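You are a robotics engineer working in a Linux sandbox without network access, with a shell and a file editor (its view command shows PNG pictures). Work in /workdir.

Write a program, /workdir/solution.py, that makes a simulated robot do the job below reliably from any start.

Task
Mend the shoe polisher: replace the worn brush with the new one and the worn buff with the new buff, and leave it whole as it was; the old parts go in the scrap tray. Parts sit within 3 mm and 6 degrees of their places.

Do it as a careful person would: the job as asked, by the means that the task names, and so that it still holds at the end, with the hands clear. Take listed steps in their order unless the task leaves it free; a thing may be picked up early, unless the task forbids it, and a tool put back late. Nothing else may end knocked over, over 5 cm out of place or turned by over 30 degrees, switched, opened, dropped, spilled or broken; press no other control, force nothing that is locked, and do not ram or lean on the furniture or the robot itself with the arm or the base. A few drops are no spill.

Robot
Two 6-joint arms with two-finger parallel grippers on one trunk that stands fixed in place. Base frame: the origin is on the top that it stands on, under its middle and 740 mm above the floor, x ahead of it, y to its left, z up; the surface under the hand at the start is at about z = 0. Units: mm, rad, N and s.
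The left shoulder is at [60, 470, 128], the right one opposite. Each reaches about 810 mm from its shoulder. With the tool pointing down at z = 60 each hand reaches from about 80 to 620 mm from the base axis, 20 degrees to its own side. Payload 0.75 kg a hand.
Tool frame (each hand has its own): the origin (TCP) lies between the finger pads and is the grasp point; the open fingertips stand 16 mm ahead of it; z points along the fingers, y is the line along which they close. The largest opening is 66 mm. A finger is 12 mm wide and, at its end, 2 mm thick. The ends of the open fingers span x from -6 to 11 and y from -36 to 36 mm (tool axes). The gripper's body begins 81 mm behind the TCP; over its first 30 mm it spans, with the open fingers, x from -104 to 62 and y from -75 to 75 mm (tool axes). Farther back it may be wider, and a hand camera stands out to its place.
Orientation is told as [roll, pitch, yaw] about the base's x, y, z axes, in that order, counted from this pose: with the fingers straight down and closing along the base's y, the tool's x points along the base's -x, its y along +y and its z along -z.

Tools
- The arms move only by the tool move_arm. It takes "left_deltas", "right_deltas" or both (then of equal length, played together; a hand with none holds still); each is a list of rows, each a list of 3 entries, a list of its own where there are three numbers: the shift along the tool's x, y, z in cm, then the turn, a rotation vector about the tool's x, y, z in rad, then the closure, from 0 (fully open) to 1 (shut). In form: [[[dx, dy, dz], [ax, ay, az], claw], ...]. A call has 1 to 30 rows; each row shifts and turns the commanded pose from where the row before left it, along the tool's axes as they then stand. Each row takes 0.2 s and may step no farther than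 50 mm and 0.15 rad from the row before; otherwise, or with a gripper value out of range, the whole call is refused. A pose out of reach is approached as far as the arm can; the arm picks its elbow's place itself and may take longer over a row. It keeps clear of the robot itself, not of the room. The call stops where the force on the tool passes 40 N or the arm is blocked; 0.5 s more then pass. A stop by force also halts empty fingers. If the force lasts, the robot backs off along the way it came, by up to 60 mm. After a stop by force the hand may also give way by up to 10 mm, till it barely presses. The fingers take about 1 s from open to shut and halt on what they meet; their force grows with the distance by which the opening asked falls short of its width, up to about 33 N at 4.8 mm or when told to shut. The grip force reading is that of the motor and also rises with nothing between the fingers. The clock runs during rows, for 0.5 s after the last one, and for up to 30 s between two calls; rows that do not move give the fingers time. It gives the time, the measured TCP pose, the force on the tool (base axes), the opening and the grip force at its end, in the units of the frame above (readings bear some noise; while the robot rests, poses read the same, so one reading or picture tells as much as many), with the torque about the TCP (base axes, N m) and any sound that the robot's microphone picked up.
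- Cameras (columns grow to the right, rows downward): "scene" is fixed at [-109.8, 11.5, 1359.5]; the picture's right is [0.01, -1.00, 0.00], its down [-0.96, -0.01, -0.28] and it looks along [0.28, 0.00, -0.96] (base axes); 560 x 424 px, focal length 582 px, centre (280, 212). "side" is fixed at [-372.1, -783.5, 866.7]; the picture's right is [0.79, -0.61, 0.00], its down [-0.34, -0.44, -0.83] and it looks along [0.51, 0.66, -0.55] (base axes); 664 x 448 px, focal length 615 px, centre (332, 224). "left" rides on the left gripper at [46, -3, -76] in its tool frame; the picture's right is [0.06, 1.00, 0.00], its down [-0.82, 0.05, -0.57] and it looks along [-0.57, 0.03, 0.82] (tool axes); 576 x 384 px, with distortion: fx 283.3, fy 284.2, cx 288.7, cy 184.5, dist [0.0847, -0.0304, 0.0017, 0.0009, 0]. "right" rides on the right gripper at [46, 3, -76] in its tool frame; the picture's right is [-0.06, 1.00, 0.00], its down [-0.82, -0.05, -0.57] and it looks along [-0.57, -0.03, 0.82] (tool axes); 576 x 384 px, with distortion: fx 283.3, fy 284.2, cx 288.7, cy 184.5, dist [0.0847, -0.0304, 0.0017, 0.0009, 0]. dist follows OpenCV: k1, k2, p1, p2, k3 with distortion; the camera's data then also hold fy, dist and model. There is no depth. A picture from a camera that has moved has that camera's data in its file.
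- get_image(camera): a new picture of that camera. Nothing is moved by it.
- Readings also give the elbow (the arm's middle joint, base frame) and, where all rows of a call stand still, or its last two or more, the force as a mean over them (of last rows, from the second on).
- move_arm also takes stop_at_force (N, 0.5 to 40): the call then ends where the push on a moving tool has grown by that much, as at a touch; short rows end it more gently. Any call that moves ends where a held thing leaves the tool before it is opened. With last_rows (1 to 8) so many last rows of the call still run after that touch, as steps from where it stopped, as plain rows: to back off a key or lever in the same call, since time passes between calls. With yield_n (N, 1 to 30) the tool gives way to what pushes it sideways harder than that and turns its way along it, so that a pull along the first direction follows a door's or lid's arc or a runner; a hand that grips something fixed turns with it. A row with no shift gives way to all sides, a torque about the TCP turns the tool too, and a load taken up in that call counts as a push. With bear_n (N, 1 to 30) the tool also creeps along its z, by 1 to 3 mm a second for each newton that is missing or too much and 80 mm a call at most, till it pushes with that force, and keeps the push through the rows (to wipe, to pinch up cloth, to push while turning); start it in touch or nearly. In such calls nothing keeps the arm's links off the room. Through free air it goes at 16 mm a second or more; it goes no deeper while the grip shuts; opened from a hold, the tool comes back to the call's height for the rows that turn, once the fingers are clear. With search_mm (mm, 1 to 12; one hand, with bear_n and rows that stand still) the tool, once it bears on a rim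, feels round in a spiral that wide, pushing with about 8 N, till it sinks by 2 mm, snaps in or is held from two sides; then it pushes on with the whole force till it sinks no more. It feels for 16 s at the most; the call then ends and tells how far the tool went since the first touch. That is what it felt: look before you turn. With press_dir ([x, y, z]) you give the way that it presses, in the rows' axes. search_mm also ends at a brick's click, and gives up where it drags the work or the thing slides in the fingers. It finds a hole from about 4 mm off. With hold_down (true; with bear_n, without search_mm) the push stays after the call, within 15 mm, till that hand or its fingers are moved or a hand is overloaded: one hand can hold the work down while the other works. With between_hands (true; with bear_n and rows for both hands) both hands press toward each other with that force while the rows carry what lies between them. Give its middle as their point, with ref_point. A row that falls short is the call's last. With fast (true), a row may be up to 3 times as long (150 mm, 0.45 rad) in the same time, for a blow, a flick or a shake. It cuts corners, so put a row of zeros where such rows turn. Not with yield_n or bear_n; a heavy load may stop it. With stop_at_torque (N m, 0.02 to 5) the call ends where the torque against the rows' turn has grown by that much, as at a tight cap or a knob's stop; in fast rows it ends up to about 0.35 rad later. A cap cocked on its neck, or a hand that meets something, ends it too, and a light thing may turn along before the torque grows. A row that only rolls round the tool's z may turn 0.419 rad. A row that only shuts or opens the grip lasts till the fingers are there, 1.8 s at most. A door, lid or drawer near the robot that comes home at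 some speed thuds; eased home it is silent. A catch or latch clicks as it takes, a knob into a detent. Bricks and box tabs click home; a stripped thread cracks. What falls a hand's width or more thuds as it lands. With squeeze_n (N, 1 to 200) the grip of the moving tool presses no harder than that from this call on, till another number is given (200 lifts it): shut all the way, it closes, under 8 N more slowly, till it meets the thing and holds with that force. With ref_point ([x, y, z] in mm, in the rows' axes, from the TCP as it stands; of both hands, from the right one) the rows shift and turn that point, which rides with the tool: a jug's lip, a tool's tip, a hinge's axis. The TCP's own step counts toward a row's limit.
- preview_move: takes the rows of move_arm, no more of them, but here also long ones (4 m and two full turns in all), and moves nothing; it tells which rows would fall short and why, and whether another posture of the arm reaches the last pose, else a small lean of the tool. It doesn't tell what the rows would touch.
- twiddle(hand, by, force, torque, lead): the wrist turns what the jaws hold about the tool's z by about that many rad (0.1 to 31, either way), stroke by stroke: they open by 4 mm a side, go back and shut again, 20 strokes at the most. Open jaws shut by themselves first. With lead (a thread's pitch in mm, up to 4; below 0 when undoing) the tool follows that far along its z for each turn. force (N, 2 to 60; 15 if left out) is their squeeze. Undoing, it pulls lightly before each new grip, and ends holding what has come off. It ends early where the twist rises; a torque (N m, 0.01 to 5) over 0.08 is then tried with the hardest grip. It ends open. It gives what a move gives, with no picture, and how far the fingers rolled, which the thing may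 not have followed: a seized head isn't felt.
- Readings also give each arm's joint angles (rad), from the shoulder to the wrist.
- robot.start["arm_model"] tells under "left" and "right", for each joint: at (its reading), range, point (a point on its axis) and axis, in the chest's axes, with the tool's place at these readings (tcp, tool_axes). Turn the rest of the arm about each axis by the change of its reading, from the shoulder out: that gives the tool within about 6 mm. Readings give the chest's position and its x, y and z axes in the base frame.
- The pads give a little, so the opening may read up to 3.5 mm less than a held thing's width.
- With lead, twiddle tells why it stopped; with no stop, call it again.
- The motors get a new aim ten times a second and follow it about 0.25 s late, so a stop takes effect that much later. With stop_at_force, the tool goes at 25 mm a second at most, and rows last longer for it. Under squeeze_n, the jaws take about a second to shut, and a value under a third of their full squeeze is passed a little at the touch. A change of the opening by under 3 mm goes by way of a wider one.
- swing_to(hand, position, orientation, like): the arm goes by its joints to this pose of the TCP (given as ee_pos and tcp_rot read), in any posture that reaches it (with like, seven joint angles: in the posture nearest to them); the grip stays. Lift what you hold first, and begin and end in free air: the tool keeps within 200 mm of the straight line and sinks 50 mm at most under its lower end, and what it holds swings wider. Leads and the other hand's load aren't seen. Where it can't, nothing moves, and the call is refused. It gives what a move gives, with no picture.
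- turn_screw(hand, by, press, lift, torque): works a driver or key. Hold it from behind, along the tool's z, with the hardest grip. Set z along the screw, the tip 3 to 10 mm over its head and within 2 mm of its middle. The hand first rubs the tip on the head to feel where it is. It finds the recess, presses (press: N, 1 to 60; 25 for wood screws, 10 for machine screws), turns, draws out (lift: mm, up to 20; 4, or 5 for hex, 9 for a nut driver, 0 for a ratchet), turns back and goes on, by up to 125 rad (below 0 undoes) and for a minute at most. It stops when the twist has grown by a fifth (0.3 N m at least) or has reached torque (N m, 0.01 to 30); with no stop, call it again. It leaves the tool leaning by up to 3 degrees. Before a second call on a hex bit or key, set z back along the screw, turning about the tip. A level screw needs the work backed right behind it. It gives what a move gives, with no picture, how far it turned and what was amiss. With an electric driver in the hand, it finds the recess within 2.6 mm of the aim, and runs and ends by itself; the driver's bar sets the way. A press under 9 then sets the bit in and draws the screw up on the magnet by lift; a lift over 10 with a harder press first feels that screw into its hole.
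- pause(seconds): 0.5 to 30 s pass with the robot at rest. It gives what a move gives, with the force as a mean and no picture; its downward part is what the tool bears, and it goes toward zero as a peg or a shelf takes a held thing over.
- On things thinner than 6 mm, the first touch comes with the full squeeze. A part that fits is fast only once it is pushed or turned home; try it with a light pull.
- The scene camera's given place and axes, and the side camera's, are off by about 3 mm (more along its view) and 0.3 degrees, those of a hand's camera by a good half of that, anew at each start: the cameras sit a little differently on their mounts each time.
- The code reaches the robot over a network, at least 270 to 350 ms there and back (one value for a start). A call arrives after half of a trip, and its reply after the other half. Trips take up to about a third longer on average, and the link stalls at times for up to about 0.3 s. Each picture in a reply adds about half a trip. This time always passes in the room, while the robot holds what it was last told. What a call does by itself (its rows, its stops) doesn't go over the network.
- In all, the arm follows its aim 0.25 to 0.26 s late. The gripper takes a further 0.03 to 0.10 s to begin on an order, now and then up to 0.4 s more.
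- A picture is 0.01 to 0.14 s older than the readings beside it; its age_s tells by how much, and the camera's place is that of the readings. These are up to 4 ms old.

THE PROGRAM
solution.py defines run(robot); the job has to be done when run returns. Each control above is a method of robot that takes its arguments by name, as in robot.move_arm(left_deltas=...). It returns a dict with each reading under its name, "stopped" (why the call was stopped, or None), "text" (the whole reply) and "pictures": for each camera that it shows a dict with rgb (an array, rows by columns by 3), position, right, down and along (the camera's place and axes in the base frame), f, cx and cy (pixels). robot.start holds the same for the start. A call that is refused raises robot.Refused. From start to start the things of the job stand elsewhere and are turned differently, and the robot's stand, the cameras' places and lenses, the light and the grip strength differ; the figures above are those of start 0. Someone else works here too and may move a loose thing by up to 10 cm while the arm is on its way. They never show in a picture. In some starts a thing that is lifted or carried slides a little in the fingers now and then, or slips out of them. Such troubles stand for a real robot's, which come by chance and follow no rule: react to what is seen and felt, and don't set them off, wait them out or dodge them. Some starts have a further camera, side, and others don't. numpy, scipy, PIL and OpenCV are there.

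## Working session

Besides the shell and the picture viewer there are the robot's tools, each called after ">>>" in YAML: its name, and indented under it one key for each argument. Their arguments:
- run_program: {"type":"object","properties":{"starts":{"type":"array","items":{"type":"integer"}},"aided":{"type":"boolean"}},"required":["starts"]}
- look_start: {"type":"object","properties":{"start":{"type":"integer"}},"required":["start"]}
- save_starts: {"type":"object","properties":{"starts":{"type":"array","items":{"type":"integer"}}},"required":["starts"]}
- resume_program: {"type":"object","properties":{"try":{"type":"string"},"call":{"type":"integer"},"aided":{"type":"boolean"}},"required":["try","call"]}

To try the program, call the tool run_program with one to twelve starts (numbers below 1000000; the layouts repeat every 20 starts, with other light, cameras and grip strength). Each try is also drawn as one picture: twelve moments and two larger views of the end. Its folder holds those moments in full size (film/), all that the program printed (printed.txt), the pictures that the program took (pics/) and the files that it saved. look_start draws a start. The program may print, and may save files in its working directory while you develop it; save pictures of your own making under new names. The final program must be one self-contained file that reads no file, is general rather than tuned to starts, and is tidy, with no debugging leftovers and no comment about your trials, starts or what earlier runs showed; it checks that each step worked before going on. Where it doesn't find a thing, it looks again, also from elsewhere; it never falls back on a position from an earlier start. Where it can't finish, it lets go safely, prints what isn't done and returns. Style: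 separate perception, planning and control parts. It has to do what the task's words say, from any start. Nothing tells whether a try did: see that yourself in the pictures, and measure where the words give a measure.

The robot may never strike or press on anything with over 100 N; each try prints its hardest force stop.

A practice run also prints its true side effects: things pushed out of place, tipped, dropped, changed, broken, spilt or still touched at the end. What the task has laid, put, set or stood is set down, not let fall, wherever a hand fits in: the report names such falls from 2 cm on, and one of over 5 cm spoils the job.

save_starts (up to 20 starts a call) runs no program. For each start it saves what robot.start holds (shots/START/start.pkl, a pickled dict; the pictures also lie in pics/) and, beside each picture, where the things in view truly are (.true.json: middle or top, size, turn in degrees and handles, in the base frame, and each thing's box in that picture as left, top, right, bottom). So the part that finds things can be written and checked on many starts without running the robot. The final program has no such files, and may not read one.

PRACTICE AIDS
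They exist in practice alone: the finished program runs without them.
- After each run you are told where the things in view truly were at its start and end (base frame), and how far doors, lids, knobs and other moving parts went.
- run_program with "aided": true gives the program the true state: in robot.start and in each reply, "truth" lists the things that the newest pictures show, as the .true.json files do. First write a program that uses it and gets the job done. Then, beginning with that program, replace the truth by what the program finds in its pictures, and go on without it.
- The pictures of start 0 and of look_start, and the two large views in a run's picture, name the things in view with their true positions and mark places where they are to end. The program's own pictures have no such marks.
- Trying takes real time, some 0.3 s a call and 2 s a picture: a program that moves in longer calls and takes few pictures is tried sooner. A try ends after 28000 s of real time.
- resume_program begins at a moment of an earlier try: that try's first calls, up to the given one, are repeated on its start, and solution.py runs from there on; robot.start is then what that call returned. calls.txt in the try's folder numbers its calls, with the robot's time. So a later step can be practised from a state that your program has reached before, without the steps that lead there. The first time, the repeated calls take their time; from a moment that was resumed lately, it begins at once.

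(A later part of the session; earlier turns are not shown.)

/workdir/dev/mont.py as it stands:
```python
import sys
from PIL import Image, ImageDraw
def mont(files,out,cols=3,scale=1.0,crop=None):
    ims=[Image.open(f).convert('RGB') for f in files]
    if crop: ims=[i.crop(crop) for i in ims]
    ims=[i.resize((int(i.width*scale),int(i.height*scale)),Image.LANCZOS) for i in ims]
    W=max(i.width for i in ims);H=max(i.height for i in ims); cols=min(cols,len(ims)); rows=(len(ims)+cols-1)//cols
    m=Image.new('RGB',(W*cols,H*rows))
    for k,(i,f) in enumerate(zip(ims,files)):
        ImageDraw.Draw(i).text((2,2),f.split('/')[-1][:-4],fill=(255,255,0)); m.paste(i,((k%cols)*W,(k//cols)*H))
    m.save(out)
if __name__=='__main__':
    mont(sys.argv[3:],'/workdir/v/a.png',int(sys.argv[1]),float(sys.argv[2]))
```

```bash
cd /workdir; cat src/a_head.py src/b_view.py
```

```text
"""Mend the shoe polisher: change its brush and its buff for the new ones.

Each end of the shaft carries a wheel, a spacer and a snap-on cap.  The hand on
that side takes the three off, lays the worn wheel in the scrap tray and puts the
new wheel, the spacer and the cap back on.  The arms' readings are off by an
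amount that changes with the posture, so each grasp and each insertion is aimed
with the hand's own camera.

Parts of this file: geometry, perception, planning, control, the job.
Units: mm, rad, N, in the robot's base frame.
"""
import itertools

import cv2
import numpy as np
from scipy.spatial.transform import Rotation

# =============================================================================
# Geometry
# =============================================================================
UP = np.array([0.0, 0.0, 1.0])
AHEAD = np.array([1.0, 0.0, 0.0])
TOOL_DOWN = np.diag([-1.0, 1.0, -1.0])


def unit(v):
    v = np.asarray(v, float)
    return v / np.linalg.norm(v)


def level(v):
    """The horizontal direction of a vector."""
    return unit([v[0], v[1], 0.0])


def turn(vector):
    """The rotation matrix of a rotation vector."""
    return cv2.Rodrigues(np.asarray(vector, float))[0]


def turn_of(matrix):
    """The rotation vector of a rotation matrix."""
    return Rotation.from_matrix(matrix).as_rotvec()


def turn_between(a, b):
    """The smallest rotation that takes direction a to direction b."""
    normal = np.cross(a, b)
    sine = np.linalg.norm(normal)
    return turn(normal / max(sine, 1e-9) * np.arctan2(sine, a @ b))


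def angle_between(a, b):
    return float(np.arctan2(np.linalg.norm(np.cross(a, b)), a @ b))


def frame(z, x=None):
    """Axes (as columns) with the given z, and with x as near as can be to the given x."""
    z = unit(z)
    if x is None:
        x = UP if abs(z[2]) < 0.9 else AHEAD
    x = unit(x - z * (x @ z))
    return np.column_stack([x, np.cross(z, x), z])


def heading(yaw):
    return np.array([np.cos(yaw), np.sin(yaw), 0.0])


class Pose:
    """A place p and axes R."""

    def __init__(self, p, R):
        self.p, self.R = np.array(p, float), np.array(R, float)

    @property
    def axis(self):
        return self.R[:, 2]

    def __mul__(self, other):
        return Pose(self.p + self.R @ other.p, self.R @ other.R)

    def inverse(self):
        return Pose(-self.R.T @ self.p, self.R.T)

    def apply(self, points):
        return np.asarray(points) @ self.R.T + self.p

    def local(self, points):
        return (np.asarray(points) - self.p) @ self.R

    def moved(self, shift):
        return Pose(self.p + shift, self.R)

    def along(self, distance):
        return self.moved(self.axis * distance)

    def towards(self, other, share):
        return Pose(self.p + (other.p - self.p) * share,
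                    turn(turn_of(other.R @ self.R.T) * share) @ self.R)


# =============================================================================
# Perception: pictures
# =============================================================================
CAMERA_IN_TOOL = {"left": np.array([46.0, -3.0, -76.0]), "right": np.array([46.0, 3.0, -76.0])}
FINGER_SECTIONS = [(17, -4, 10, 2), (-15, -10, 19, 11), (-45, -20, 28, 22), (-60, -22, 30, 24)]
"""A finger's cross-sections: tool z, least and greatest tool x, thickness."""


class View:
    """A picture with its camera and, for a hand's camera, the fingers that hide part of it."""

    def __init__(self, picture, tool=None, opening=0.0):
        self.rgb = np.asarray(picture["rgb"], np.float32)
        self.height, self.width = self.rgb.shape[:2]
        axes = np.array([picture["right"], picture["down"], picture["along"]], float).T
        self.pose = Pose(picture["position"], Rotation.from_matrix(axes).as_matrix())
        self.focal = np.array([picture["f"], picture.get("fy", picture["f"])], float)
        self.centre = np.array([picture["cx"], picture["cy"]], float) - 0.5
        self.dist = np.array(picture.get("dist", np.zeros(5)), float)
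        self.tool, self.opening = tool, opening
        self.covered = np.zeros((self.height, self.width), np.uint8)
        if tool is not None:
            self._cover_fingers()
        red, green, blue = cv2.split(cv2.GaussianBlur(self.rgb, (0, 0), 0.7))
        self.tones = cv2.merge([(red + green + blue) / 3, 1.3 * (red - green), 1.3 * (green - blue)])
        self._edge_maps = None

    def _cover_fingers(self):
        for side in (-1, 1):
            corners = np.array([[x, side * (self.opening / 2 + y), z]
                                for z, x0, x1, thick in FINGER_SECTIONS
                                for x in (x0, x1) for y in (0, thick)])
            seen = self.pose.local(self.tool.apply(corners))
            pixels = seen[:, :2] / np.maximum(seen[:, 2:], 8.0) * self.focal + self.centre
            cv2.fillConvexPoly(self.covered, cv2.convexHull(pixels.astype(np.int32)), 1)
        self.covered = cv2.dilate(self.covered, np.ones((9, 9), np.uint8))

    def project(self, points):
        seen = self.pose.local(points)
        xy = seen[..., :2] / np.maximum(seen[..., 2:], 1.0)
        x, y = xy[..., 0], xy[..., 1]
        r2 = np.minimum(x * x + y * y, 2.0)
        k1, k2, p1, p2, k3 = self.dist
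        gain = 1 + r2 * (k1 + r2 * (k2 + r2 * k3))
        bent = np.stack([x * gain + 2 * p1 * x * y + p2 * (r2 + 2 * x * x),
                         y * gain + p1 * (r2 + 2 * y * y) + 2 * p2 * x * y], -1)
        return bent * self.focal + self.centre

    def rays(self, pixels):
        """Unit directions in the base frame through these pixels."""
        bent = (np.asarray(pixels, float).reshape(-1, 1, 2) - self.centre) / self.focal
        xy = cv2.undistortPoints(bent, np.eye(3), self.dist)[:, 0]
        rays = np.column_stack([xy, np.ones(len(xy))]) @ self.pose.R.T
        return rays / np.linalg.norm(rays, axis=1, keepdims=True)

    def at_height(self, pixels, z):
        """Where the rays through these pixels reach the height z."""
        rays = self.rays(pixels)
        return self.pose.p + rays * ((z - self.pose.p[2]) / np.minimum(rays[:, 2:], -1e-3))

    def pixel_size(self, point):
        return max(self.pose.local(point)[2], 30.0) / self.focal[0]

    def shows(self, points, margin=3):
        """Which points lie in the picture and not behind a finger."""
        pixels = np.round(self.project(points)).astype(int)
        limit = np.array([self.width, self.height]) - 1
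        shown = np.all((pixels >= margin) & (pixels <= limit - margin), -1)
        shown &= self.pose.local(points)[..., 2] > 25
        pixels = np.clip(pixels, 0, limit)
        covered = self.covered[pixels[..., 1], pixels[..., 0]] > 0
        if self.tool is not None:
            covered &= np.abs(self.tool.local(points)[..., 1]) > self.opening / 2 - 3
        return shown & ~covered

    def sample(self, image, pixels, how=cv2.INTER_LINEAR):
        """The image's values at an array of pixel positions."""
        flat = np.asarray(pixels, np.float32).reshape(len(pixels), -1, 2)
        values = cv2.remap(image, flat, None, how, borderMode=cv2.BORDER_REPLICATE)
        return values.reshape(pixels.shape[:-1] + image.shape[2:])

    def edge_maps(self, count=12):
        """For each direction of a normal, how strong an edge there is near each pixel (0 to 1)."""
        if self._edge_maps is None:
            light = cv2.GaussianBlur(self.tones[..., 0], (0, 0), 4) + 20
            gx = cv2.Sobel(self.tones, cv2.CV_32F, 1, 0, scale=1 / 8) / light[..., None]
            gy = cv2.Sobel(self.tones, cv2.CV_32F, 0, 1, scale=1 / 8) / light[..., None]
            xx, xy, yy = (cv2.GaussianBlur((a * b).sum(2), (0, 0), 0.8)
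                          for a, b in ((gx, gx), (gx, gy), (gy, gy)))
            maps = []
            for angle in np.arange(count) * np.pi / count:
                c, s = float(np.cos(angle)), float(np.sin(angle))
                across = c * c * xx + 2 * c * s * xy + s * s * yy
                strength = np.sqrt(np.maximum(across - 4 * (xx + yy - across), 0))
                maps.append(strength / (strength + 0.04))
            self._edge_maps = np.array(maps)
        return self._edge_maps


# =============================================================================
# Perception: fitting the outline of a known body
# =============================================================================
class Turned:
    """A body of revolution about its z axis.

    profile: (z, radius) corners with z rising; rings: (z, radius) of circles that show
    as lines; fuzzy: ranges of z whose outline is too rough to be of use.
    """

    def __init__(self, profile, rings=(), fuzzy=()):
        self.profile = np.array(profile, float)
        self.profile[:, 0] += np.arange(len(profile)) * 1e-4
        self.rings, self.fuzzy = list(rings), list(fuzzy)
        steps = np.diff(self.profile, axis=0)
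        self.normals = np.column_stack([-steps[:, 1], steps[:, 0]]) / np.hypot(*steps.T)[:, None]

    def contains(self, points, skin=0.35):
        z, radius = points[..., 2], np.hypot(points[..., 0], points[..., 1])
        limit = np.minimum(*(np.interp(z + dz, *self.profile.T, left=0, right=0) for dz in (-skin, skin)))
        return radius < limit - skin

    def hides(self, points, eye):
        """Which points the body hides from the eye (all in its own frame)."""
        sight = eye - points
        reach = np.linalg.norm(sight, axis=1, keepdims=True)
        steps = np.minimum(np.geomspace(1.5, 220, 44)[None, :], reach)
        return self.contains(points[:, None] + (sight / reach)[:, None] * steps[..., None]).any(1)

    def contour(self, eye, spacing):
        """Points on the lines seen from the eye, and the steps along those lines."""
        points, steps = [], []
        off_axis, bearing = np.hypot(eye[0], eye[1]), np.arctan2(eye[1], eye[0])

        def facing(z, radius, normal, angles):
            return normal[0] * (eye[2] - z) + normal[1] * (off_axis * np.cos(angles - bearing) - radius)

        def add_arc(z, radius, keep=None):
            count = int(max(12, 2 * np.pi * radius / spacing))
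            angles = np.arange(count) * 2 * np.pi / count
            angles = angles if keep is None else angles[keep(angles)]
            c, s = np.cos(angles), np.sin(angles)
            points.append(np.column_stack([radius * c, radius * s, z + 0 * c]))
            steps.append(np.column_stack([-s, c, 0 * c]) * 2 * np.pi * radius / count)

        for z, radius in self.rings:
            add_arc(z, radius)
        for i, (start, end, normal) in enumerate(zip(self.profile, self.profile[1:], self.normals)):
            z, radius = start
            on_ring = any(np.hypot(z - rz, radius - rr) < 0.05 for rz, rr in self.rings)
            if i and radius > 0 and not on_ring:
                before = self.normals[i - 1]
                if before[0] * normal[1] - before[1] * normal[0] < 0:
                    add_arc(z, radius, lambda a: facing(z, radius, before, a) * facing(z, radius, normal, a) < 0)
            cosine = (normal[0] * (z - eye[2]) + normal[1] * radius) / max(normal[1] * off_axis, 1e-9)
            if abs(cosine) < 1:
                count = int(max(1, np.linalg.norm(end - start) / spacing))
                shares = (np.arange(count)[:, None] + 0.5) / count
                for angle in bearing + np.array([-1, 1]) * np.arccos(cosine):
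                    lift = np.array([[0, 0, 1], [np.cos(angle), np.sin(angle), 0]])
                    points.append((start + shares * (end - start)) @ lift)
                    steps.append(np.tile((end - start) @ lift / count, (count, 1)))
        points, steps = np.vstack(points), np.vstack(steps)
        keep = ~self.hides(points, eye)
        for low, high in self.fuzzy:
            keep &= (points[:, 2] < low) | (points[:, 2] > high) | (np.hypot(*points[:, :2].T) < 30)
        return points[keep], steps[keep]


class Outline:
    """The lines of a body at some pose as one view shows them."""

    def __init__(self, view, body, pose, screens=(), density=2.5):
        eye = view.pose.p
        points, steps = body.contour(pose.local(eye), density * view.pixel_size(pose.p))
        placed = pose.apply(points)
        keep = view.shows(placed)
        for screen, at in screens:
            keep &= ~screen.hides(at.local(placed), at.local(eye))
        self.whole = len(points)
        self.points, self.placed = points[keep], placed[keep]
        self.pixels = view.project(self.placed)
        along = (view.project(self.placed + 0.01 * steps[keep] @ pose.R.T) - self.pixels) * 100
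        self.lengths = np.linalg.norm(along, axis=1) + 1e-9
        self.tangents = along / self.lengths[:, None]
        self.normals = self.tangents[:, ::-1] * [1, -1]

    def nearest_edges(self, view, window):
        """How far along its normal each point has its edge, and how clear that edge is (0 to 1)."""
        offsets = np.arange(-window - 1.5, window + 1.6, 0.5)
        grid = (self.pixels[:, None, None] + offsets[None, :, None, None] * self.normals[:, None, None]
                + np.array([-1.5, 0, 1.5])[None, None, :, None] * self.tangents[:, None, None])
        patch = view.sample(view.tones, grid, cv2.INTER_CUBIC)
        light = patch[..., 0].mean((1, 2))[:, None] + 20
        strip = patch.mean(2)
        across = np.linalg.norm(strip[:, 2:] - strip[:, :-2], axis=2) / light
        along = np.linalg.norm(patch[:, 1:-1, 2] - patch[:, 1:-1, 0], axis=2) / 3 / light
        before, here, after = across[:, :-2], across[:, 1:-1], across[:, 2:]
        clear = np.sqrt(np.maximum(here ** 2 - 4 * along[:, 1:-1] ** 2, 0))
        clear = clear / (clear + 0.04) * ((here >= before) & (here > after))
        offsets = offsets[2:-2]
        best = np.argmax(clear * np.exp(-0.5 * (offsets / (0.7 * window)) ** 2), 1)
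        pick = np.arange(len(best)), best
        bend = np.minimum(before[pick] - 2 * here[pick] + after[pick], -1e-9)
        return offsets[best] + np.clip(0.25 * (before[pick] - after[pick]) / bend, -0.25, 0.25), clear[pick]


class Fit:
    """A fitted pose; score is the share of the outline that lies on clear edges."""

    def __init__(self, pose, score, length):
        self.pose, self.score, self.length = pose, score, length


def refine(view, body, start, prior, slack, screens=(), windows=(5, 4, 3, 2, 2, 1.5, 1.5)):
    """Draw the body's outline onto the picture's edges.

    slack: how far the pose may well lie from the prior (x, y, z, then turns about them).
    """
    pose, stiffness = start, np.diag(1 / np.asarray(slack, float) ** 2)
    for window in windows:
        outline = Outline(view, body, pose, screens)
        if len(outline.points) < 12:
            return Fit(pose, 0.0, 0.0)
        offsets, clear = outline.nearest_edges(view, window)
        arms = outline.placed - pose.p
        motions = [0 * arms + e for e in np.eye(3)] + [np.cross(e, arms) for e in np.eye(3)]
        rates = np.column_stack([((view.project(outline.placed + 1e-3 * m) - outline.pixels)
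                                  * outline.normals).sum(1) * 1e3 for m in motions])
        drift = np.r_[pose.p - prior.p, turn_of(pose.R @ prior.R.T)]
        step = np.zeros(6)
        for _ in range(4):
            misfit = (offsets - rates @ step) / (0.35 * window)
            weights = 0.25 * outline.lengths * clear ** 2 / (1 + misfit ** 2)
            step = np.linalg.solve(rates.T @ (rates * weights[:, None]) + stiffness,
                                   rates.T @ (weights * offsets) - stiffness @ drift)
        pose = Pose(pose.p + step[:3], turn(step[3:]) @ pose.R)
    agree = clear * np.exp(-0.5 * ((offsets - rates @ step) / 0.8) ** 2)
    return Fit(pose, float(agree @ outline.lengths / outline.lengths.sum()), float(outline.lengths.sum()))


def sweep(view, body, guesses, reach, screens=(), keep=4):
    """The poses, within reach across the line of sight of some guess, whose outlines match best."""
    found = []
    for guess in guesses:
        outline = Outline(view, body, guess, screens, density=4)
        if len(outline.points) < 12:
            continue
        maps = view.edge_maps()
        size = view.pixel_size(guess.p)
        span = int(reach / size) + 1
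        angles = np.arctan2(outline.normals[:, 1], outline.normals[:, 0])
        layers = np.round(angles / np.pi * len(maps)).astype(int) % len(maps)
        total = np.zeros((2 * span + 1, 2 * span + 1), np.float32)
        for layer, (u, v), length in zip(layers, np.round(outline.pixels).astype(int), outline.lengths):
            u0, v0 = max(u - span, 0), max(v - span, 0)
            patch = maps[layer, v0:v + span + 1, u0:u + span + 1]
            row, column = v0 - v + span, u0 - u + span
            total[row:row + patch.shape[0], column:column + patch.shape[1]] += length * patch
        total = cv2.GaussianBlur(total / outline.lengths.sum(), (0, 0), 0.8)
        middle = outline.placed.mean(0)
        for _ in range(2):
            _, score, _, (u, v) = cv2.minMaxLoc(total)
            cv2.circle(total, (u, v), 6, 0, -1)
            ray = view.rays(view.project(middle) + [u - span, v - span])[0]
            depth = view.pose.local(middle)[2] / (ray @ view.pose.axis)
            found.append((score, guess.moved(view.pose.p + ray * depth - middle)))
    found.sort(key=lambda entry: -entry[0])
    return [pose for _, pose in found[:keep]]


def locate(view, body, guess, reach, tilt=0.05, screens=(), others=()):
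    """Find a body that lies within reach of the guess, or of one of the other guesses."""
    sight = unit(guess.p - view.pose.p)
    step = max(0.04 * np.linalg.norm(guess.p - view.pose.p), 3.0)
    depths = np.arange(-np.floor(reach / step), reach / step + 0.01) * step
    guesses = [g.moved(sight * depth) for g in (guess, *others) for depth in depths]
    best = Fit(guess, 0.0, 0.0)
    for start in sweep(view, body, guesses, reach, screens):
        fit = refine(view, body, start, Pose(guess.p, start.R), [reach] * 3 + [tilt] * 3, screens)
        best = max(best, fit, key=lambda f: f.score)
    return best
```

```bash
cd /workdir; cat dev/base.py dev/ctl.py dev/quick.py dev/e9.py dev/vt.py
```

```text
import numpy as np, pickle, os, time
from scipy.spatial.transform import Rotation as Rot
R0=np.diag([-1.,1.,-1.])
def rpy2R(r): return Rot.from_euler('xyz',r).as_matrix()@R0
def R2rpy(R): return Rot.from_matrix(R@R0).as_euler('xyz')
def unit(v): v=np.asarray(v,float); return v/np.linalg.norm(v)
def rotv(v): return Rot.from_rotvec(v).as_matrix()
def logR(R): return Rot.from_matrix(R).as_rotvec()
def frame(z,x):
    z=unit(z); x=np.asarray(x,float); x=unit(x-z*(x@z)); return np.column_stack([x,np.cross(z,x),z])
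np.set_printoptions(precision=2,suppress=True,linewidth=200)
J6=[0,1,3,4,5,6]
class Kin:
    def __init__(s,m,chest=(0,0,128.)):
        s.at=np.array(m['at'])[J6]; s.pt=np.array(m['point'])[J6]+chest; s.ax=np.array([unit(a) for a in np.array(m['axis'])[J6]])
        s.p0=np.array(m['tcp'])+chest; s.R0=Rot.from_matrix(np.array(m['tool_axes']).T).as_matrix(); s.rng=np.array(m['range'])[J6]
    def fk(s,q,jac=False):
        R=np.eye(3); t=np.zeros(3); P=[];A=[]
        for i in range(6):
            P.append(R@s.pt[i]+t); A.append(R@s.ax[i])
            Ri=rotv(s.ax[i]*(q[i]-s.at[i])); t=t+R@(s.pt[i]-Ri@s.pt[i]); R=R@Ri
        p=R@s.p0+t; Rt=R@s.R0
        if not jac: return p,Rt
        P=np.array(P);A=np.array(A)
        return p,Rt,np.vstack([np.cross(A,p-P).T,A.T])
    def ik(s,p,R,q):
        q=np.array(q,float)
        for it in range(60):
            p1,R1,J=s.fk(q,True); e=np.r_[p-p1,200*logR(R@R1.T)]; J[3:]*=200
            if np.linalg.norm(e)<1e-3: break
            d=np.linalg.solve(J.T@J+1.0*np.eye(6),J.T@e); q+=d/max(1,np.abs(d).max()/0.3)
        return q
LOG=[]
class Rec:
    def __init__(s,robot): s.robot=robot; s.start=robot.start; s.Refused=robot.Refused; LOG.append(('start',{},dict(robot.start)))
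    def __getattr__(s,n):
        def f(**kw):
            r=getattr(s.robot,n)(**kw); LOG.append((n,kw,dict(r))); return r
        return f
class Arm:
    def __init__(s,robot,name):
        s.robot=robot; s.name=name; s.take(robot.start); s.cp=s.p.copy(); s.cR=s.R.copy(); s.claw=0.
        s.kin=Kin(robot.start['arm_model'][name])
    def take(s,r):
        n=s.name; s.r=r
        s.p=np.array(r[n+'_ee_pos']); s.R=rpy2R(r[n+'_tcp_rot']); s.q=np.array(r[n+'_joint angles'])[J6]
        s.f=np.array(r[n+'_contact_force']); s.w=r[n+'_grip_width']
    def rows(s,p,R,step=40,rstep=0.12,claw=None):
        if claw is not None: s.claw=claw
        p=np.asarray(p,float)
        rv=logR(s.cR.T@R); d=p-s.cp
        n=int(max(1,np.ceil(np.linalg.norm(d)/step),np.ceil(np.linalg.norm(rv)/rstep)))
        out=[]; Rk=s.cR
        for k in range(n):
            out.append([(Rk.T@d/n/10).tolist(),(rv/n).tolist(),s.claw]); Rk=Rk@rotv(rv/n)
        s.cp=p.copy(); s.cR=R.copy()
        return out
    def go(s,p,R=None,step=40,rstep=0.12,claw=None,hold=0,tag='',quiet=False,**kw):
        rows=s.rows(p,s.cR if R is None else R,step,rstep,claw)+[[[0,0,0],[0,0,0],s.claw]]*hold
        for i in range(0,len(rows),30):
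            r=s.robot.move_arm(**{s.name+'_deltas':rows[i:i+30]},**kw); s.take(r)
            if r['stopped']: break
        LOG[-1][2]['cmd']=(s.name,s.cp.copy(),s.cR.copy(),tag)
        if not quiet: s.show(tag)
        return r
    def show(s,tag=''):
        r=s.r; qc=s.kin.ik(s.cp,s.cR,s.q); qm=s.kin.ik(s.p,s.R,s.q)
        print(tag,s.name[0],'t',r['time'],'p',s.p.round(1),'err',(s.p-s.cp).round(1),'lag',(1000*(qc-qm)).round(0),'F',s.f,'w',s.w,'g',r[s.name+'_gripper_force'],'STOP '+str(r['stopped']) if r['stopped'] else '', [l for l in r['text'].split('\n') if not l.startswith(('left','right','time','chest'))] or '')
def snap(robot,cam,tag=''):
    r=robot.get_image(camera=cam); LOG[-1][2]['tag']=tag; return r
def dump(): pickle.dump(LOG,open('log.pkl','wb'))
class Arm2:
    def __init__(s,robot,name):
        s.robot=robot; s.name=name; s.kin=Kin(robot.start['arm_model'][name]); s.take(robot.start)
        s.cp=s.p.copy(); s.cR=s.R.copy(); s.claw=0.
        s.b=np.zeros(6); s.d=np.array([7,7,7,5,4,5])*1e-3; s.way=np.zeros(6)
    def take(s,r):
        n=s.name; s.r=r
        s.p=np.array(r[n+'_ee_pos']); s.R=rpy2R(r[n+'_tcp_rot']); s.q=s.kin.ik(s.p,s.R,np.array(r[n+'_joint angles'])[J6])
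        s.f=np.array(r[n+'_contact_force']); s.w=r[n+'_grip_width']
    def lag(s): return s.kin.ik(s.cp,s.cR,s.q)-s.q
    def send(s,poses,**kw):
        rows=[]
        for p,R in poses:
            rows.append([(s.cR.T@(p-s.cp)/10).tolist(),logR(s.cR.T@R).tolist(),s.claw]); s.cp,s.cR=p,R
        for i in range(0,len(rows),30):
            r=s.robot.move_arm(**{s.name+'_deltas':rows[i:i+30]},**kw); s.take(r)
            if r['stopped']: s.cp,s.cR=s.p.copy(),s.R.copy(); s.way[:]=0; break
        LOG[-1][2]['cmd']=(s.name,s.cp.copy(),s.cR.copy(),'')
        return r
    def line(s,p,R=None,step=35,rstep=0.1,claw=None,hold=0,learn=True,**kw):
        if claw is not None: s.claw=claw
        R=s.R if R is None else R; p=np.asarray(p,float)
        rv=logR(R@s.R.T); n=int(max(1,np.ceil(np.linalg.norm(p-s.p)/step),np.ceil(np.linalg.norm(rv)/rstep)))
        q0=s.q.copy(); qs=[q0]
        for k in range(1,n+1): qs.append(s.kin.ik(s.p+(p-s.p)*k/n,rotv(rv*k/n)@s.R,qs[-1]))
        lag=s.lag(); poses=[]; way=s.way.copy(); ref=q0.copy()
        for k in range(1,n+1):
            dq=qs[min(n,k+1)]-ref; mv=np.abs(dq)>0.001
            way=np.where(mv,np.sign(dq),way); ref=np.where(mv,qs[k],ref)
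            lag=np.where(mv,s.b+s.d*way,lag)
            poses.append(s.kin.fk(qs[k]+lag))
        r=s.send(poses+[poses[-1]]*hold,**kw)
        if r['stopped']: return r
        asked=np.abs(qs[-1]-q0)>0.001
        if learn:
            inn=np.where(asked,s.lag()-(s.b+s.d*way),0)
            small=np.abs(qs[-1]-q0).max()<0.1
            rev=(way*s.way<0)&small
            s.d=np.clip(s.d+np.where(rev,way*inn*0.35,0),0.001,0.03); s.b=s.b+np.where(rev,0.35,0.7 if small else 1.0)*inn
        s.way=way; s.b=np.clip(s.b,-0.025,0.025)
        return r
    def reach(s,p,R,tol=0.5,n=4,tag='',**kw):
        s.line(p,R,**kw); E=[np.linalg.norm(p-s.p)]
        for i in range(n):
            er=logR(R@s.R.T)
            if np.linalg.norm(p-s.p)<tol and np.linalg.norm(er)<0.015: break
            s.line(p,R if np.linalg.norm(er)>0.01 else s.R); E.append(np.linalg.norm(p-s.p))
        print(tag,'reach',np.round(E,1),'b',(s.b*1e3).round(),'d',(s.d*1e3).round(),'rot',np.degrees(np.linalg.norm(logR(R@s.R.T))).round(1))
    def show(s,tag=''):
        r=s.r; print(tag,s.name[0],'t',r['time'],'p',s.p.round(1),'F',s.f,'w',s.w,r['stopped'] or '',r.get('heard',''))
import cv2
from scipy.optimize import least_squares
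def cam_of(p):
    R=Rot.from_matrix(np.array([p['right'],p['down'],p['along']]).T).as_matrix()
    K=np.array([[p['f'],0,p['cx']],[0,p.get('fy',p['f']),p['cy']],[0,0,1]]); return R,np.array(p['position']),K,np.array(p.get('dist',np.zeros(5)),float)
def proj(p,X):
    R,t,K,d=cam_of(p); Y=(np.atleast_2d(X)-t)@R
    return cv2.projectPoints(Y,np.zeros(3),np.zeros(3),K,d)[0][:,0]
def circ(c,a,r,n=48):
    a=unit(a);u=unit(np.cross(a,[0.3,0.1,1] if abs(a[2])<.9 else [1,0,0]));v=np.cross(a,u);t=np.arange(n)*2*np.pi/n
    return c+r*(np.outer(np.cos(t),u)+np.outer(np.sin(t),v))
def find_cap(p,c0,a):
    rgb=p['rgb'].astype(float); m=((rgb[...,0]>2.2*rgb[...,1])&(rgb[...,0]>30)).astype(np.uint8)
    m=cv2.morphologyEx(m,cv2.MORPH_OPEN,np.ones((3,3)))
    n,lab,st,cen=cv2.connectedComponentsWithStats(m); u=proj(p,c0)[0]
    k=min([i for i in range(1,n) if st[i,4]>300],key=lambda i:np.linalg.norm(cen[i]-u))
    P=np.argwhere(lab==k)[:,::-1]; t=np.arange(32)*2*np.pi/32; D=np.array([np.cos(t),np.sin(t)]); h=(P@D).max(0)+0.3
    a=unit(a)
    def f(c):
        X=np.vstack([circ(c-12*a,a,14),circ(c+9*a,a,14),circ(c+11.2*a,a,13.2),circ(c+12*a,a,11)]); return (proj(p,X)@D).max(0)-h
    r=least_squares(f,c0,loss='soft_l1'); return r.x,np.abs(r.fun).mean()
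def settle(A,p,R=None,n=4,tol=0.6,**kw):
    R=A.cR if R is None else R
    A.go(p+(A.cp-A.p)*0,R,quiet=True,**kw)
    for i in range(n):
        e=p-A.p; er=logR(R@A.R.T)
        if np.linalg.norm(e)<tol and np.linalg.norm(er)<0.012: break
        A.go(A.cp+e,rotv(er)@A.cR,quiet=True)
    A.show('settled %d %s'%(i,(A.p-p).round(1)))
def truth(robot,names,cam='scene'):
    r=snap(robot,cam); print('   truth',[(t['name'],t['centre'],t['yaw'],t['tilt']) for t in r['truth'] if 'centre' in t and t['name'] in names]); return r
def sync(A,run,call):
    L=pickle.load(open(f'/workdir/runs/{run}/log.pkl','rb'))
    L=[e for e in L]
    for n,kw,r in L:
        if 'time' in r and r['time']>A.r['time']+0.01: break
        if 'cmd' in r and r['cmd'][0]==A.name: A.cp,A.cR=r['cmd'][1].copy(),r['cmd'][2].copy(); A.claw=kw[A.name+'_deltas'][-1][2]
def look(A,robot,target,az,el,dist,tag,row=8):
    # camera looks at target from direction (az about z, el above), target near upper part of picture
    d=-np.array([np.cos(np.radians(az))*np.cos(np.radians(el)),np.sin(np.radians(az))*np.cos(np.radians(el)),np.sin(np.radians(el))])
    h=np.array([-np.cos(np.radians(az)),-np.sin(np.radians(az)),0]); e=np.radians(el+34.8-row)
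    z=h*np.cos(e)+np.array([0,0,-np.sin(e)]); x=-h*np.sin(e)+np.array([0,0,-np.cos(e)])
    R=frame(z,x); cam=np.array(target)-d*dist; p=cam-R@[46,0,-76]
    if np.linalg.norm(p-A.p)>120 or np.linalg.norm(logR(R@A.R.T))>0.6:
        A.line([A.p[0],A.p[1],max(A.p[2],220)]); A.line([p[0],p[1],max(p[2],220)],R)
    A.line(p,R); A.show(tag); snap(robot,A.name,tag)
def run(robot):
    robot=Rec(robot)
    A=Arm2(robot,'left'); A.line([403,326,230])
    for az,el,dist in ((180,60,330),(180,60,220),(150,55,260),(120,45,240),(120,55,170),(90,60,200),(90,40,260),(90,25,170),(105,15,170),(75,30,220)):
        look(A,robot,[235,140,95],az,el,dist,'bare',15)
    for az,el,dist in ((90,60,180),(90,75,130),(120,80,200)):
        look(A,robot,[106,235,14],az,el,dist,'cap')
    for az,el,dist in ((120,80,200),(170,85,130),(180,65,180)):
        look(A,robot,[135,330,7],az,el,dist,'spacer')
    for az,el,dist in ((185,55,260),(185,58,160),(150,50,230),(215,50,230)):
        look(A,robot,[403,326,63],az,el,dist,'brush')
    A.line([300,380,300],rpy2R([0,0,0]))
    A=Arm2(robot,'right')
    for az,el,dist in ((180,60,330),(180,60,220),(210,55,260),(240,45,240),(270,50,200),(270,40,140),(270,35,260)):
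        look(A,robot,[235,-110,95],az,el,dist,'whole',15)
    for az,el,dist in ((211,55,260),(211,58,160),(180,50,230),(250,50,230)):
        look(A,robot,[274,-289,63],az,el,dist,'buff')
    A.line([300,-420,300],rpy2R([0,0,0])); snap(robot,'scene')
    dump()
import sys,pickle,glob,os,json,time
sys.path.insert(0,'/workdir/dev')
for f in sorted(glob.glob('/workdir/src/*.py')): exec(compile(open(f).read(),f,'exec'))
np.set_printoptions(precision=2,suppress=True,linewidth=200)
from PIL import Image,ImageDraw
def toolpose(r,n): return Pose(r[n+'_ee_pos'],Rotation.from_euler('xyz',r[n+'_tcp_rot']).as_matrix()@TOOL_DOWN)
def views(run,cams=('left','right')):
    L=pickle.load(open(f'/workdir/runs/{run}/log.pkl','rb')); out=[]; last=None
    for n,kw,r in L:
        if 'time' in r and 'left_ee_pos' in r: last=r
        if n=='get_image' and kw['camera'] in cams:
            c=kw['camera']; p=r['pictures'][c]
            v=View(p,toolpose(last,c),last[c+'_grip_width']) if c in('left','right') else View(p)
            v.reading=last; v.truth=r.get('truth'); v.cam=c; v.tag=r.get('tag',''); out.append(v)
    return out
def draw(view,items=(),crop=None,scale=1,text='',cover=False,gamma=1.0):
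    a=255*(view.rgb/255)**gamma
    if cover: a[...,2]+=60*view.covered
    im=Image.fromarray(np.clip(a,0,255).astype('uint8'))
    if crop is None: crop=(0,0,im.width,im.height)
    im=im.crop(crop); im=im.resize((int(im.width*scale),int(im.height*scale)),Image.BICUBIC); d=ImageDraw.Draw(im)
    for k,px in enumerate(items):
        for u,v in px: 
            x,y=(u+.5-crop[0])*scale,(v+.5-crop[1])*scale; d.point((x,y),fill=[(0,255,255),(255,0,255),(255,255,0),(0,0,255)][k%4])
    d.text((2,2),text,fill=(255,255,255)); return im
def sheet(ims,cols,out='/workdir/v/a.png'):
    W=max(i.width for i in ims);H=max(i.height for i in ims); m=Image.new('RGB',(W*cols,H*((len(ims)+cols-1)//cols)))
    for k,i in enumerate(ims): m.paste(i,((k%cols)*W,(k//cols)*H))
    m.save(out)
```

View /workdir/start0/pics/000_side.png

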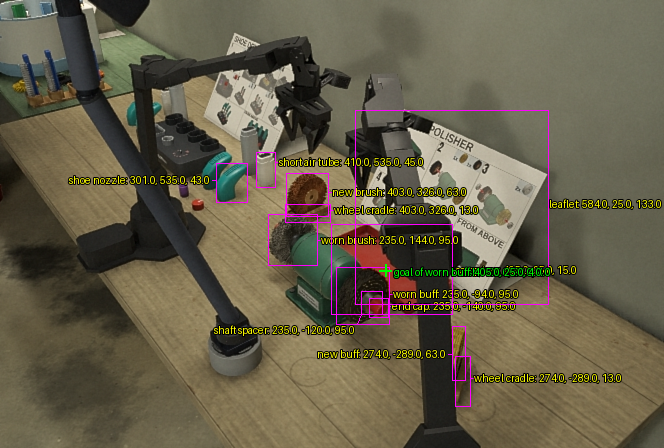

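```bash
cd /workdir; ls runs runs/*11* runs/*11*/pics; cat shots/0/pics/000_scene.true.json | python3 -c "
import json,sys
d=json.load(sys.stdin)
for t in (d if isinstance(d,list) else d.get('things',d)): print(t)"; python3 dev/mont.py 5 0.6 $(for i in 0 1 2 3 4 5 6 7 8 9; do echo shots/$i/pics/000_scene.png; done)
```

```text
runs:
002_start0
003_start0
003_start3
004_start0
005_start0
006_start0
007_start0
008_start7
009_start0
010_start0
011_start0

runs/011_start0:
calls.txt
film
film.png
pics
printed.txt
solution.py

runs/011_start0/pics:
201_left.json
201_left.png
207_left.json
207_left.png
209_left.json
209_left.png
211_left.json
211_left.png
213_left.json
213_left.png
216_left.json
216_left.png
218_left.json
218_left.png
220_left.json
220_left.png
222_left.json
222_left.png
224_left.json
224_left.png
227_left.json
227_left.png
231_left.json
231_left.png
233_left.json
233_left.png
235_left.json
235_left.png
237_left.json
237_left.png
242_left.json
242_left.png
244_left.json
244_left.png
{'name': 'new brush', 'centre': [403.0, 326.0, 63.0], 'size': [109.0, 109.0, 36.0], 'yaw': 5.0, 'tilt': 90, 'foot_top_z': [8.0, 117.0]}
{'name': 'shaft spacer', 'centre': [235.0, 170.0, 95.0], 'size': [42.0, 42.0, 14.0], 'yaw': 90.0, 'tilt': 90, 'foot_top_z': [74.0, 116.0], 'box': [208, 215, 215, 234]}
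{'name': 'new buff', 'centre': [274.0, -289.0, 63.0], 'size': [109.0, 109.0, 36.0], 'yaw': 31.0, 'tilt': 90, 'foot_top_z': [8.0, 117.0], 'box': [393, 196, 425, 237]}
{'name': 'shaft spacer', 'centre': [235.0, -120.0, 95.0], 'size': [42.0, 42.0, 14.0], 'yaw': -90.0, 'tilt': 90, 'foot_top_z': [74.0, 116.0], 'box': [340, 216, 346, 235]}
{'name': 'end cap', 'centre': [235.0, 190.0, 95.0], 'size': [28.0, 28.0, 24.0], 'yaw': 90.0, 'tilt': 90, 'foot_top_z': [81.0, 109.0], 'box': [198, 218, 209, 231]}
{'name': 'end cap', 'centre': [235.0, -140.0, 95.0], 'size': [28.0, 28.0, 24.0], 'yaw': 90.0, 'tilt': 90, 'foot_top_z': [81.0, 109.0], 'box': [345, 219, 356, 232]}
{'name': 'worn brush', 'centre': [235.0, 144.0, 95.0], 'size': [109.0, 109.0, 36.0], 'yaw': 90.0, 'tilt': 90, 'foot_top_z': [40.0, 149.0], 'box': [213, 200, 233, 249]}
{'name': 'worn buff', 'centre': [235.0, -94.0, 95.0], 'size': [109.0, 109.0, 36.0], 'yaw': -90.0, 'tilt': 90, 'foot_top_z': [40.0, 149.0], 'box': [321, 201, 340, 250]}
{'name': 'scrap tray', 'top': [405.0, 25.0, 4.0], 'size': [284.0, 129.0], 'yaw': -90.0}
{'name': 'scrap tray', 'centre': [405.0, 25.0, 15.0], 'size': [290.0, 135.0, 30.0], 'yaw': -90.0, 'tilt': 0, 'foot_top_z': [0.0, 30.0], 'box': [217, 139, 338, 194]}
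{'name': 'wheel cradle', 'centre': [403.0, 326.0, 13.0], 'size': [64.0, 100.0, 26.0], 'yaw': -85.0, 'tilt': 0, 'foot_top_z': [0.0, 26.0], 'box': [142, 177, 170, 189]}
{'name': 'wheel cradle', 'centre': [274.0, -289.0, 13.0], 'size': [64.0, 100.0, 26.0], 'yaw': -59.0, 'tilt': 0, 'foot_top_z': [0.0, 26.0], 'box': [385, 204, 424, 244]}
{'name': 'leaflet', 'centre': [584.0, 25.0, 133.0], 'size': [420.0, 193.0, 265.0], 'yaw': -90.0, 'tilt': 0, 'foot_top_z': [0.0, 265.0], 'box': [181, 24, 375, 137]}
{'name': 'shoe nozzle', 'centre': [301.0, 535.0, 43.0], 'size': [43.0, 91.0, 85.0], 'yaw': -90.0, 'tilt': 0, 'foot_top_z': [0.0, 85.0], 'box': [48, 181, 70, 208]}
{'name': 'short air tube', 'centre': [410.0, 535.0, 45.0], 'size': [34.0, 48.0, 89.0], 'yaw': -90.0, 'tilt': 0, 'foot_top_z': [0.0, 89.0], 'box': [54, 145, 80, 175]}
```

View /workdir/v/a.png

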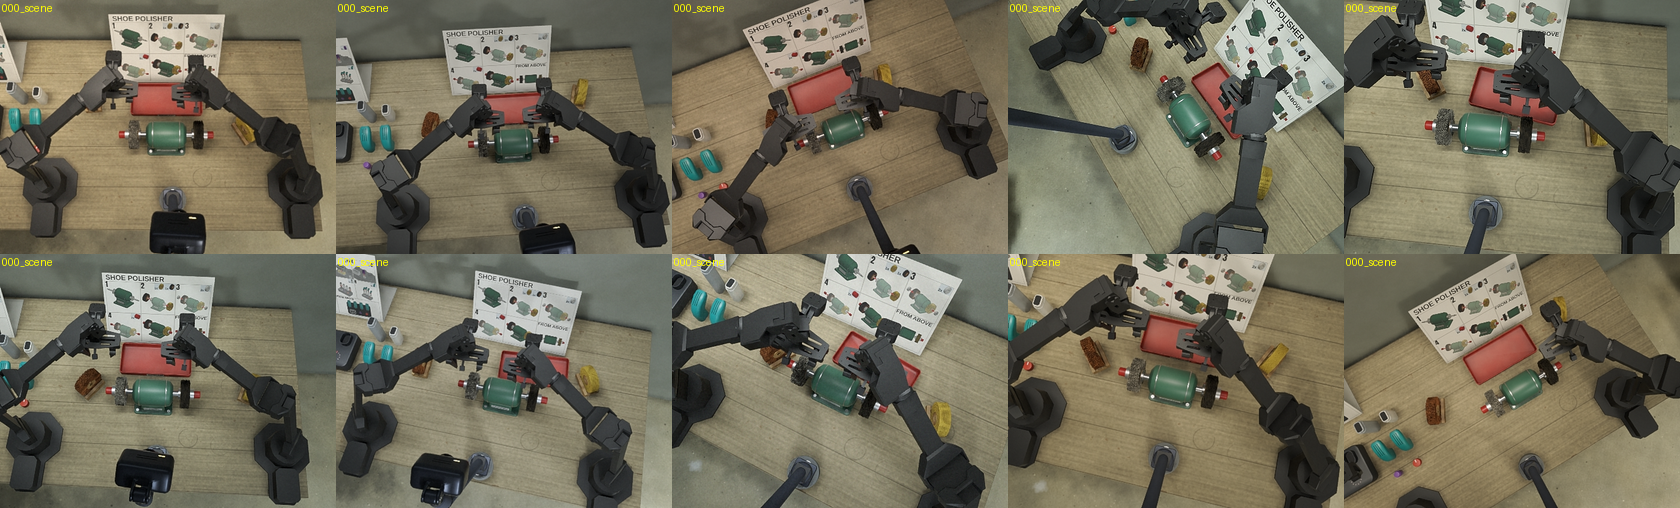

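```bash
cd /workdir; python3 dev/mont.py 4 0.72 $(ls runs/011_start0/pics/*_left.png | sed -n '2p;3p;5p;6p;7p;9p;10p;11p;12p;13p;15p;16p')
```

```text
(no output)
```

View /workdir/v/a.png

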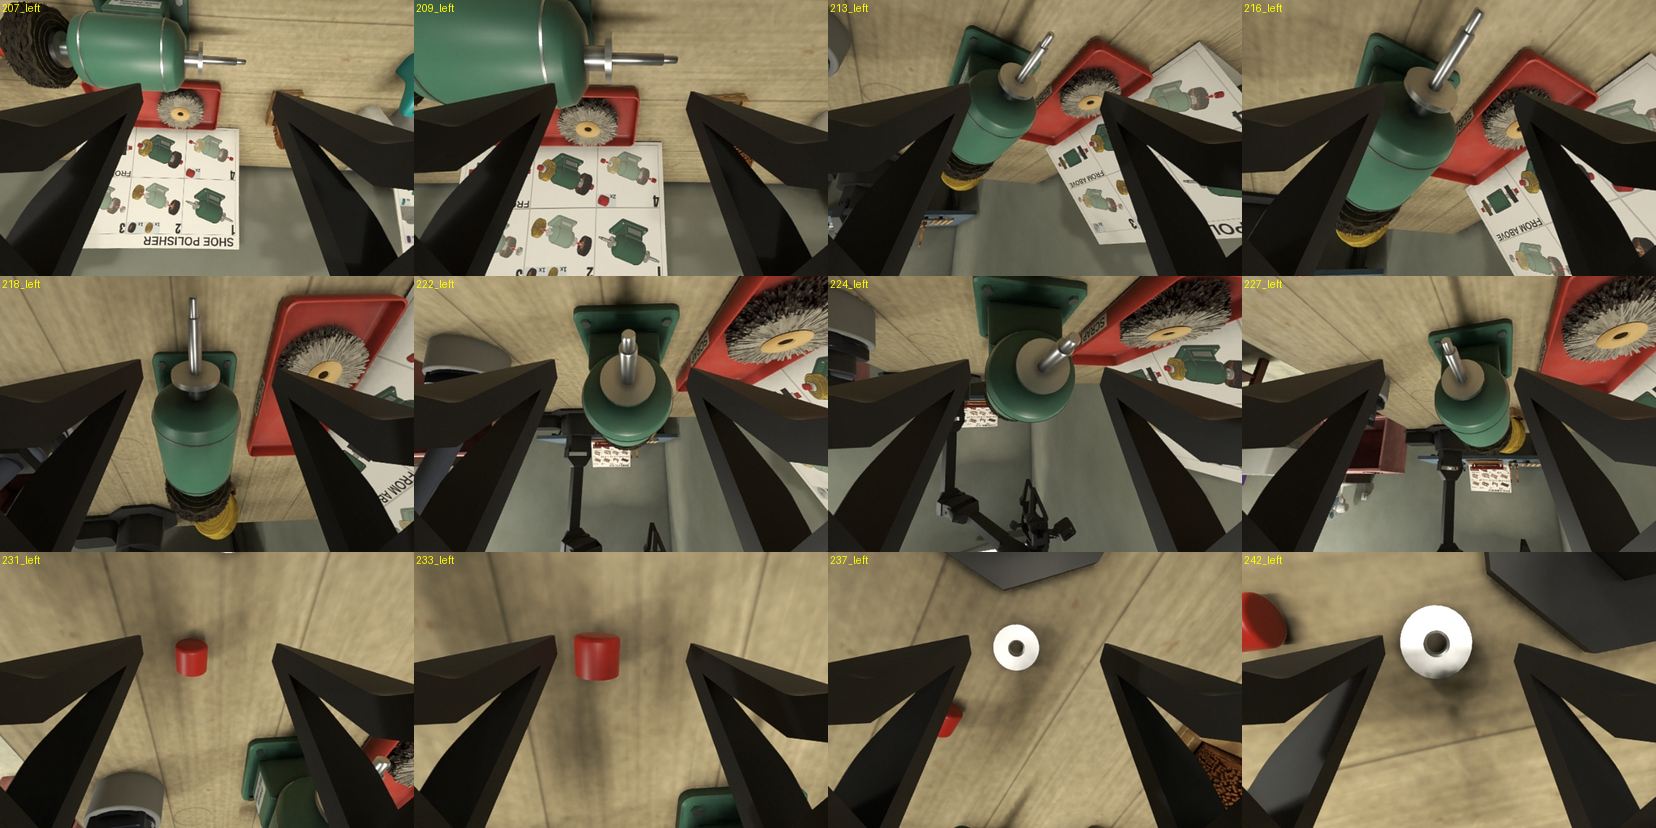

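```bash
cd /workdir; cat > /tmp/t1.py <<'E'
import pickle,json,numpy as np,sys
sys.path.insert(0,'/workdir/dev')
from base import *
s=pickle.load(open('shots/0/start.pkl','rb'))
for n in('left','right'):
    m=s['arm_model'][n]
    for k,v in m.items(): print(n,k,np.round(np.array(v),2).tolist())
for i in range(20):
    T={}
    for c in('scene','side','left','right'):
        try: d=json.load(open(f'shots/{i}/pics/000_{c}.true.json'))
        except: continue
        for t in (d if isinstance(d,list) else d['things']):
            if 'centre' in t: T[t['name']]=t
    s=pickle.load(open(f'shots/{i}/start.pkl','rb'))
    w=T.get('worn brush'); c=np.array(w['centre'])-[0,119,0] if w else np.array(T['worn buff']['centre'])+[0,119,0]
    f=lambda n:(np.array(T[n]['centre'][:2])-c[:2],T[n]['yaw']) if n in T else None
    print(i,c[:2],'brush',f('new brush'),'buff',f('new buff'),'tray',f('scrap tray'),'leaf',f('leaflet'),np.round(s['arm_model']['left']['point'][0]),np.round(s['chest position']))
E
python3 /tmp/t1.py | sed 's/array//g'
```

```text
left at [0.86, 0.06, 0.0, 1.26, 0.0, 1.84, 0.86]
left range [[-3.05, 3.05], [-1.82, 1.22], [0.0, 0.0], [0.03, 3.11], [-3.05, 3.05], [-1.83, 2.2], [-3.05, 3.05]]
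left point [[60.0, 470.0, -48.0], [60.0, 470.0, 0.0], [60.0, 470.0, 0.0], [111.0, 410.5, 295.7], [237.1, 263.4, 345.4], [300.2, 189.9, 370.3], [298.8, 191.3, 265.5]]
left axis [[0.0, 0.0, -1.0], [0.76, 0.65, 0.0], [0.0, 0.0, 0.0], [0.76, 0.65, 0.0], [-0.63, 0.74, -0.25], [0.76, 0.65, -0.0], [0.01, -0.01, 1.0]]Traceback (most recent call last):
    return bound(*args, **kwds)
numpy._core._exceptions._UFuncOutputCastingError: Cannot cast ufunc 'multiply' output from dtype('float64') to dtype('bool') with casting rule 'same_kind'

During handling of the above exception, another exception occurred:

Traceback (most recent call last):
  File "/tmp/t1.py", line 7, in <module>
    for k,v in m.items(): print(n,k,np.round(np.array(v),2).tolist())
                                    ~~~~~~~~^^^^^^^^^^^^^^^
numpy._core._exceptions._UFuncOutputCastingError: Cannot cast ufunc 'multiply' output from dtype('float64') to dtype('bool') with casting rule 'same_kind'
```

```bash
cd /workdir; sed -i 's/np.round(np.array(v),2).tolist()/np.round(np.array(v,float),2).tolist() if n=="left" and k not in ("at","range","point","axis") else ""/' /tmp/t1.py; python3 /tmp/t1.py | sed 's/array//g' | grep -v '^right'
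```

```text
left at 
left range 
left point 
left axis 
left slides [0.0, 0.0, 0.0, 0.0, 0.0, 0.0, 0.0]
left tcp [297.6, 192.7, 170.6]
left tool_axes [[-1.0, 0.0, 0.01], [0.0, 1.0, 0.01], [-0.01, 0.01, -1.0]]
0 [235.  25.] brush (([168., 301.]), 5.0) buff (([  39., -314.]), 31.0) tray (([170.,   0.]), -90.0) leaf (([349.,   0.]), -90.0) [ 60. 470. -48.] [  0.  -0. 128.]
1 [285.  25.] brush (([102., 330.]), -18.0) buff (([ 213., -302.]), -14.0) tray (([170.,   0.]), -90.0) leaf (([353.,  37.]), -90.0) [ 60. 470. -48.] [  0.   0. 128.]
2 [235. -25.] brush (([114., 240.]), -23.0) buff (([ 120., -219.]), -13.0) tray (([170.,   0.]), -90.0) leaf (([351., -14.]), -90.0) [ 60. 470. -48.] [ -0.  -0. 128.]
3 [235. -75.] brush (([-10., 327.]), 40.0) buff (([  80., -315.]), 37.0) tray (([170.,   0.]), -90.0) leaf (([357.,   3.]), -91.0) [ 60. 470. -48.] [ -0.   0. 128.]
4 [235.  25.] brush (([162., 206.]), 32.0) buff (([  52., -344.]), 7.0) tray (([143., -80.]), -99.0) leaf (([351.,   2.]), -90.0) [ 60. 470. -48.] [  0.  -0. 128.]
5 [235.  25.] brush (([ 44., 257.]), -38.0) buff (([  51., -378.]), -20.0) tray (([170.,   0.]), -90.0) leaf (([349.,   0.]), -90.0) [ 60. 470. -48.] [  0.   0. 128.]
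6 [285. -25.] brush (([ 75., 367.]), 1.0) buff (([ 140., -329.]), 29.0) tray (([ 154., -100.]), -86.0) leaf (([352., -12.]), -91.0) [ 60. 470. -48.] [  0.  -0. 128.]
7 [285.  25.] brush (([ 31., 245.]), -30.0) buff (([  53., -344.]), 21.0) tray (([143., -84.]), 83.0) leaf (([349.,   0.]), -90.0) [ 60. 470. -48.] [ -0.   0. 128.]
8 [235.  25.] brush (([ 45., 287.]), 39.0) buff (([ 166., -309.]), -27.0) tray (([170.,   0.]), -90.0) leaf (([353.,   5.]), -91.0) [ 60. 470. -48.] [  0.  -0. 128.]
9 [ 285. -125.] brush (([ 99., 341.]), -26.0) buff (([ 195., -300.]), -22.0) tray None leaf None [ 60. 470. -48.] [ -0.   0. 128.]
10 [ 285. -125.] brush (([ 39., 360.]), -3.0) buff (([  66., -290.]), 34.0) tray (([ 54., 153.]), -19.0) leaf (([337.,   9.]), -91.0) [ 60. 470. -48.] [  0.   0. 128.]
11 [185.  25.] brush (([  6., 287.]), -34.0) buff (([  30., -221.]), -1.0) tray (([144.,  48.]), 82.0) leaf (([356.,  78.]), -90.0) [ 60. 470. -48.] [ -0.  -0. 128.]
12 [ 285. -125.] brush (([183., 321.]), -25.0) buff (([  47., -317.]), 25.0) tray None leaf None [ 60. 470. -48.] [  0.  -0. 128.]
13 [235. -75.] brush (([ 27., 301.]), 19.0) buff (([  87., -288.]), 38.0) tray (([170.,   0.]), -90.0) leaf (([356., -53.]), -91.0) [ 60. 470. -48.] [ -0.  -0. 128.]
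14 [285.  25.] brush (([113., 350.]), -35.0) buff (([  38., -310.]), -7.0) tray (([140.,  50.]), 97.0) leaf (([353.,  29.]), -88.0) [ 60. 470. -48.] [ -0.  -0. 128.]
15 [285. -25.] brush (([ 78., 296.]), -9.0) buff (([  -6., -227.]), 15.0) tray (([148.,  79.]), -83.0) leaf (([347.,  19.]), -91.0) [ 60. 470. -48.] [ -0.  -0. 128.]
16 [285.  25.] brush (([113., 362.]), 23.0) buff (([  26., -231.]), 14.0) tray (([170.,   0.]), -90.0) leaf (([355.,   2.]), -92.0) [ 60. 470. -48.] [ -0.  -0. 128.]
17 [285. -25.] brush (([216., 305.]), -36.0) buff (([  19., -284.]), 19.0) tray (([170.,   0.]), -90.0) leaf (([357.,   6.]), -89.0) [ 60. 470. -48.] [ -0.   0. 128.]
18 [235. -75.] brush (([ 23., 221.]), 2.0) buff (([  60., -346.]), -4.0) tray (([170.,   0.]), -90.0) leaf None [ 60. 470. -48.] [  0.  -0. 128.]
19 [285. -75.] brush (([ 61., 339.]), 37.0) buff (([  22., -250.]), 23.0) tray (([145.,  85.]), 102.0) leaf (([349.,   0.]), -90.0) [ 60. 470. -48.] [ -0.   0. 128.]
```

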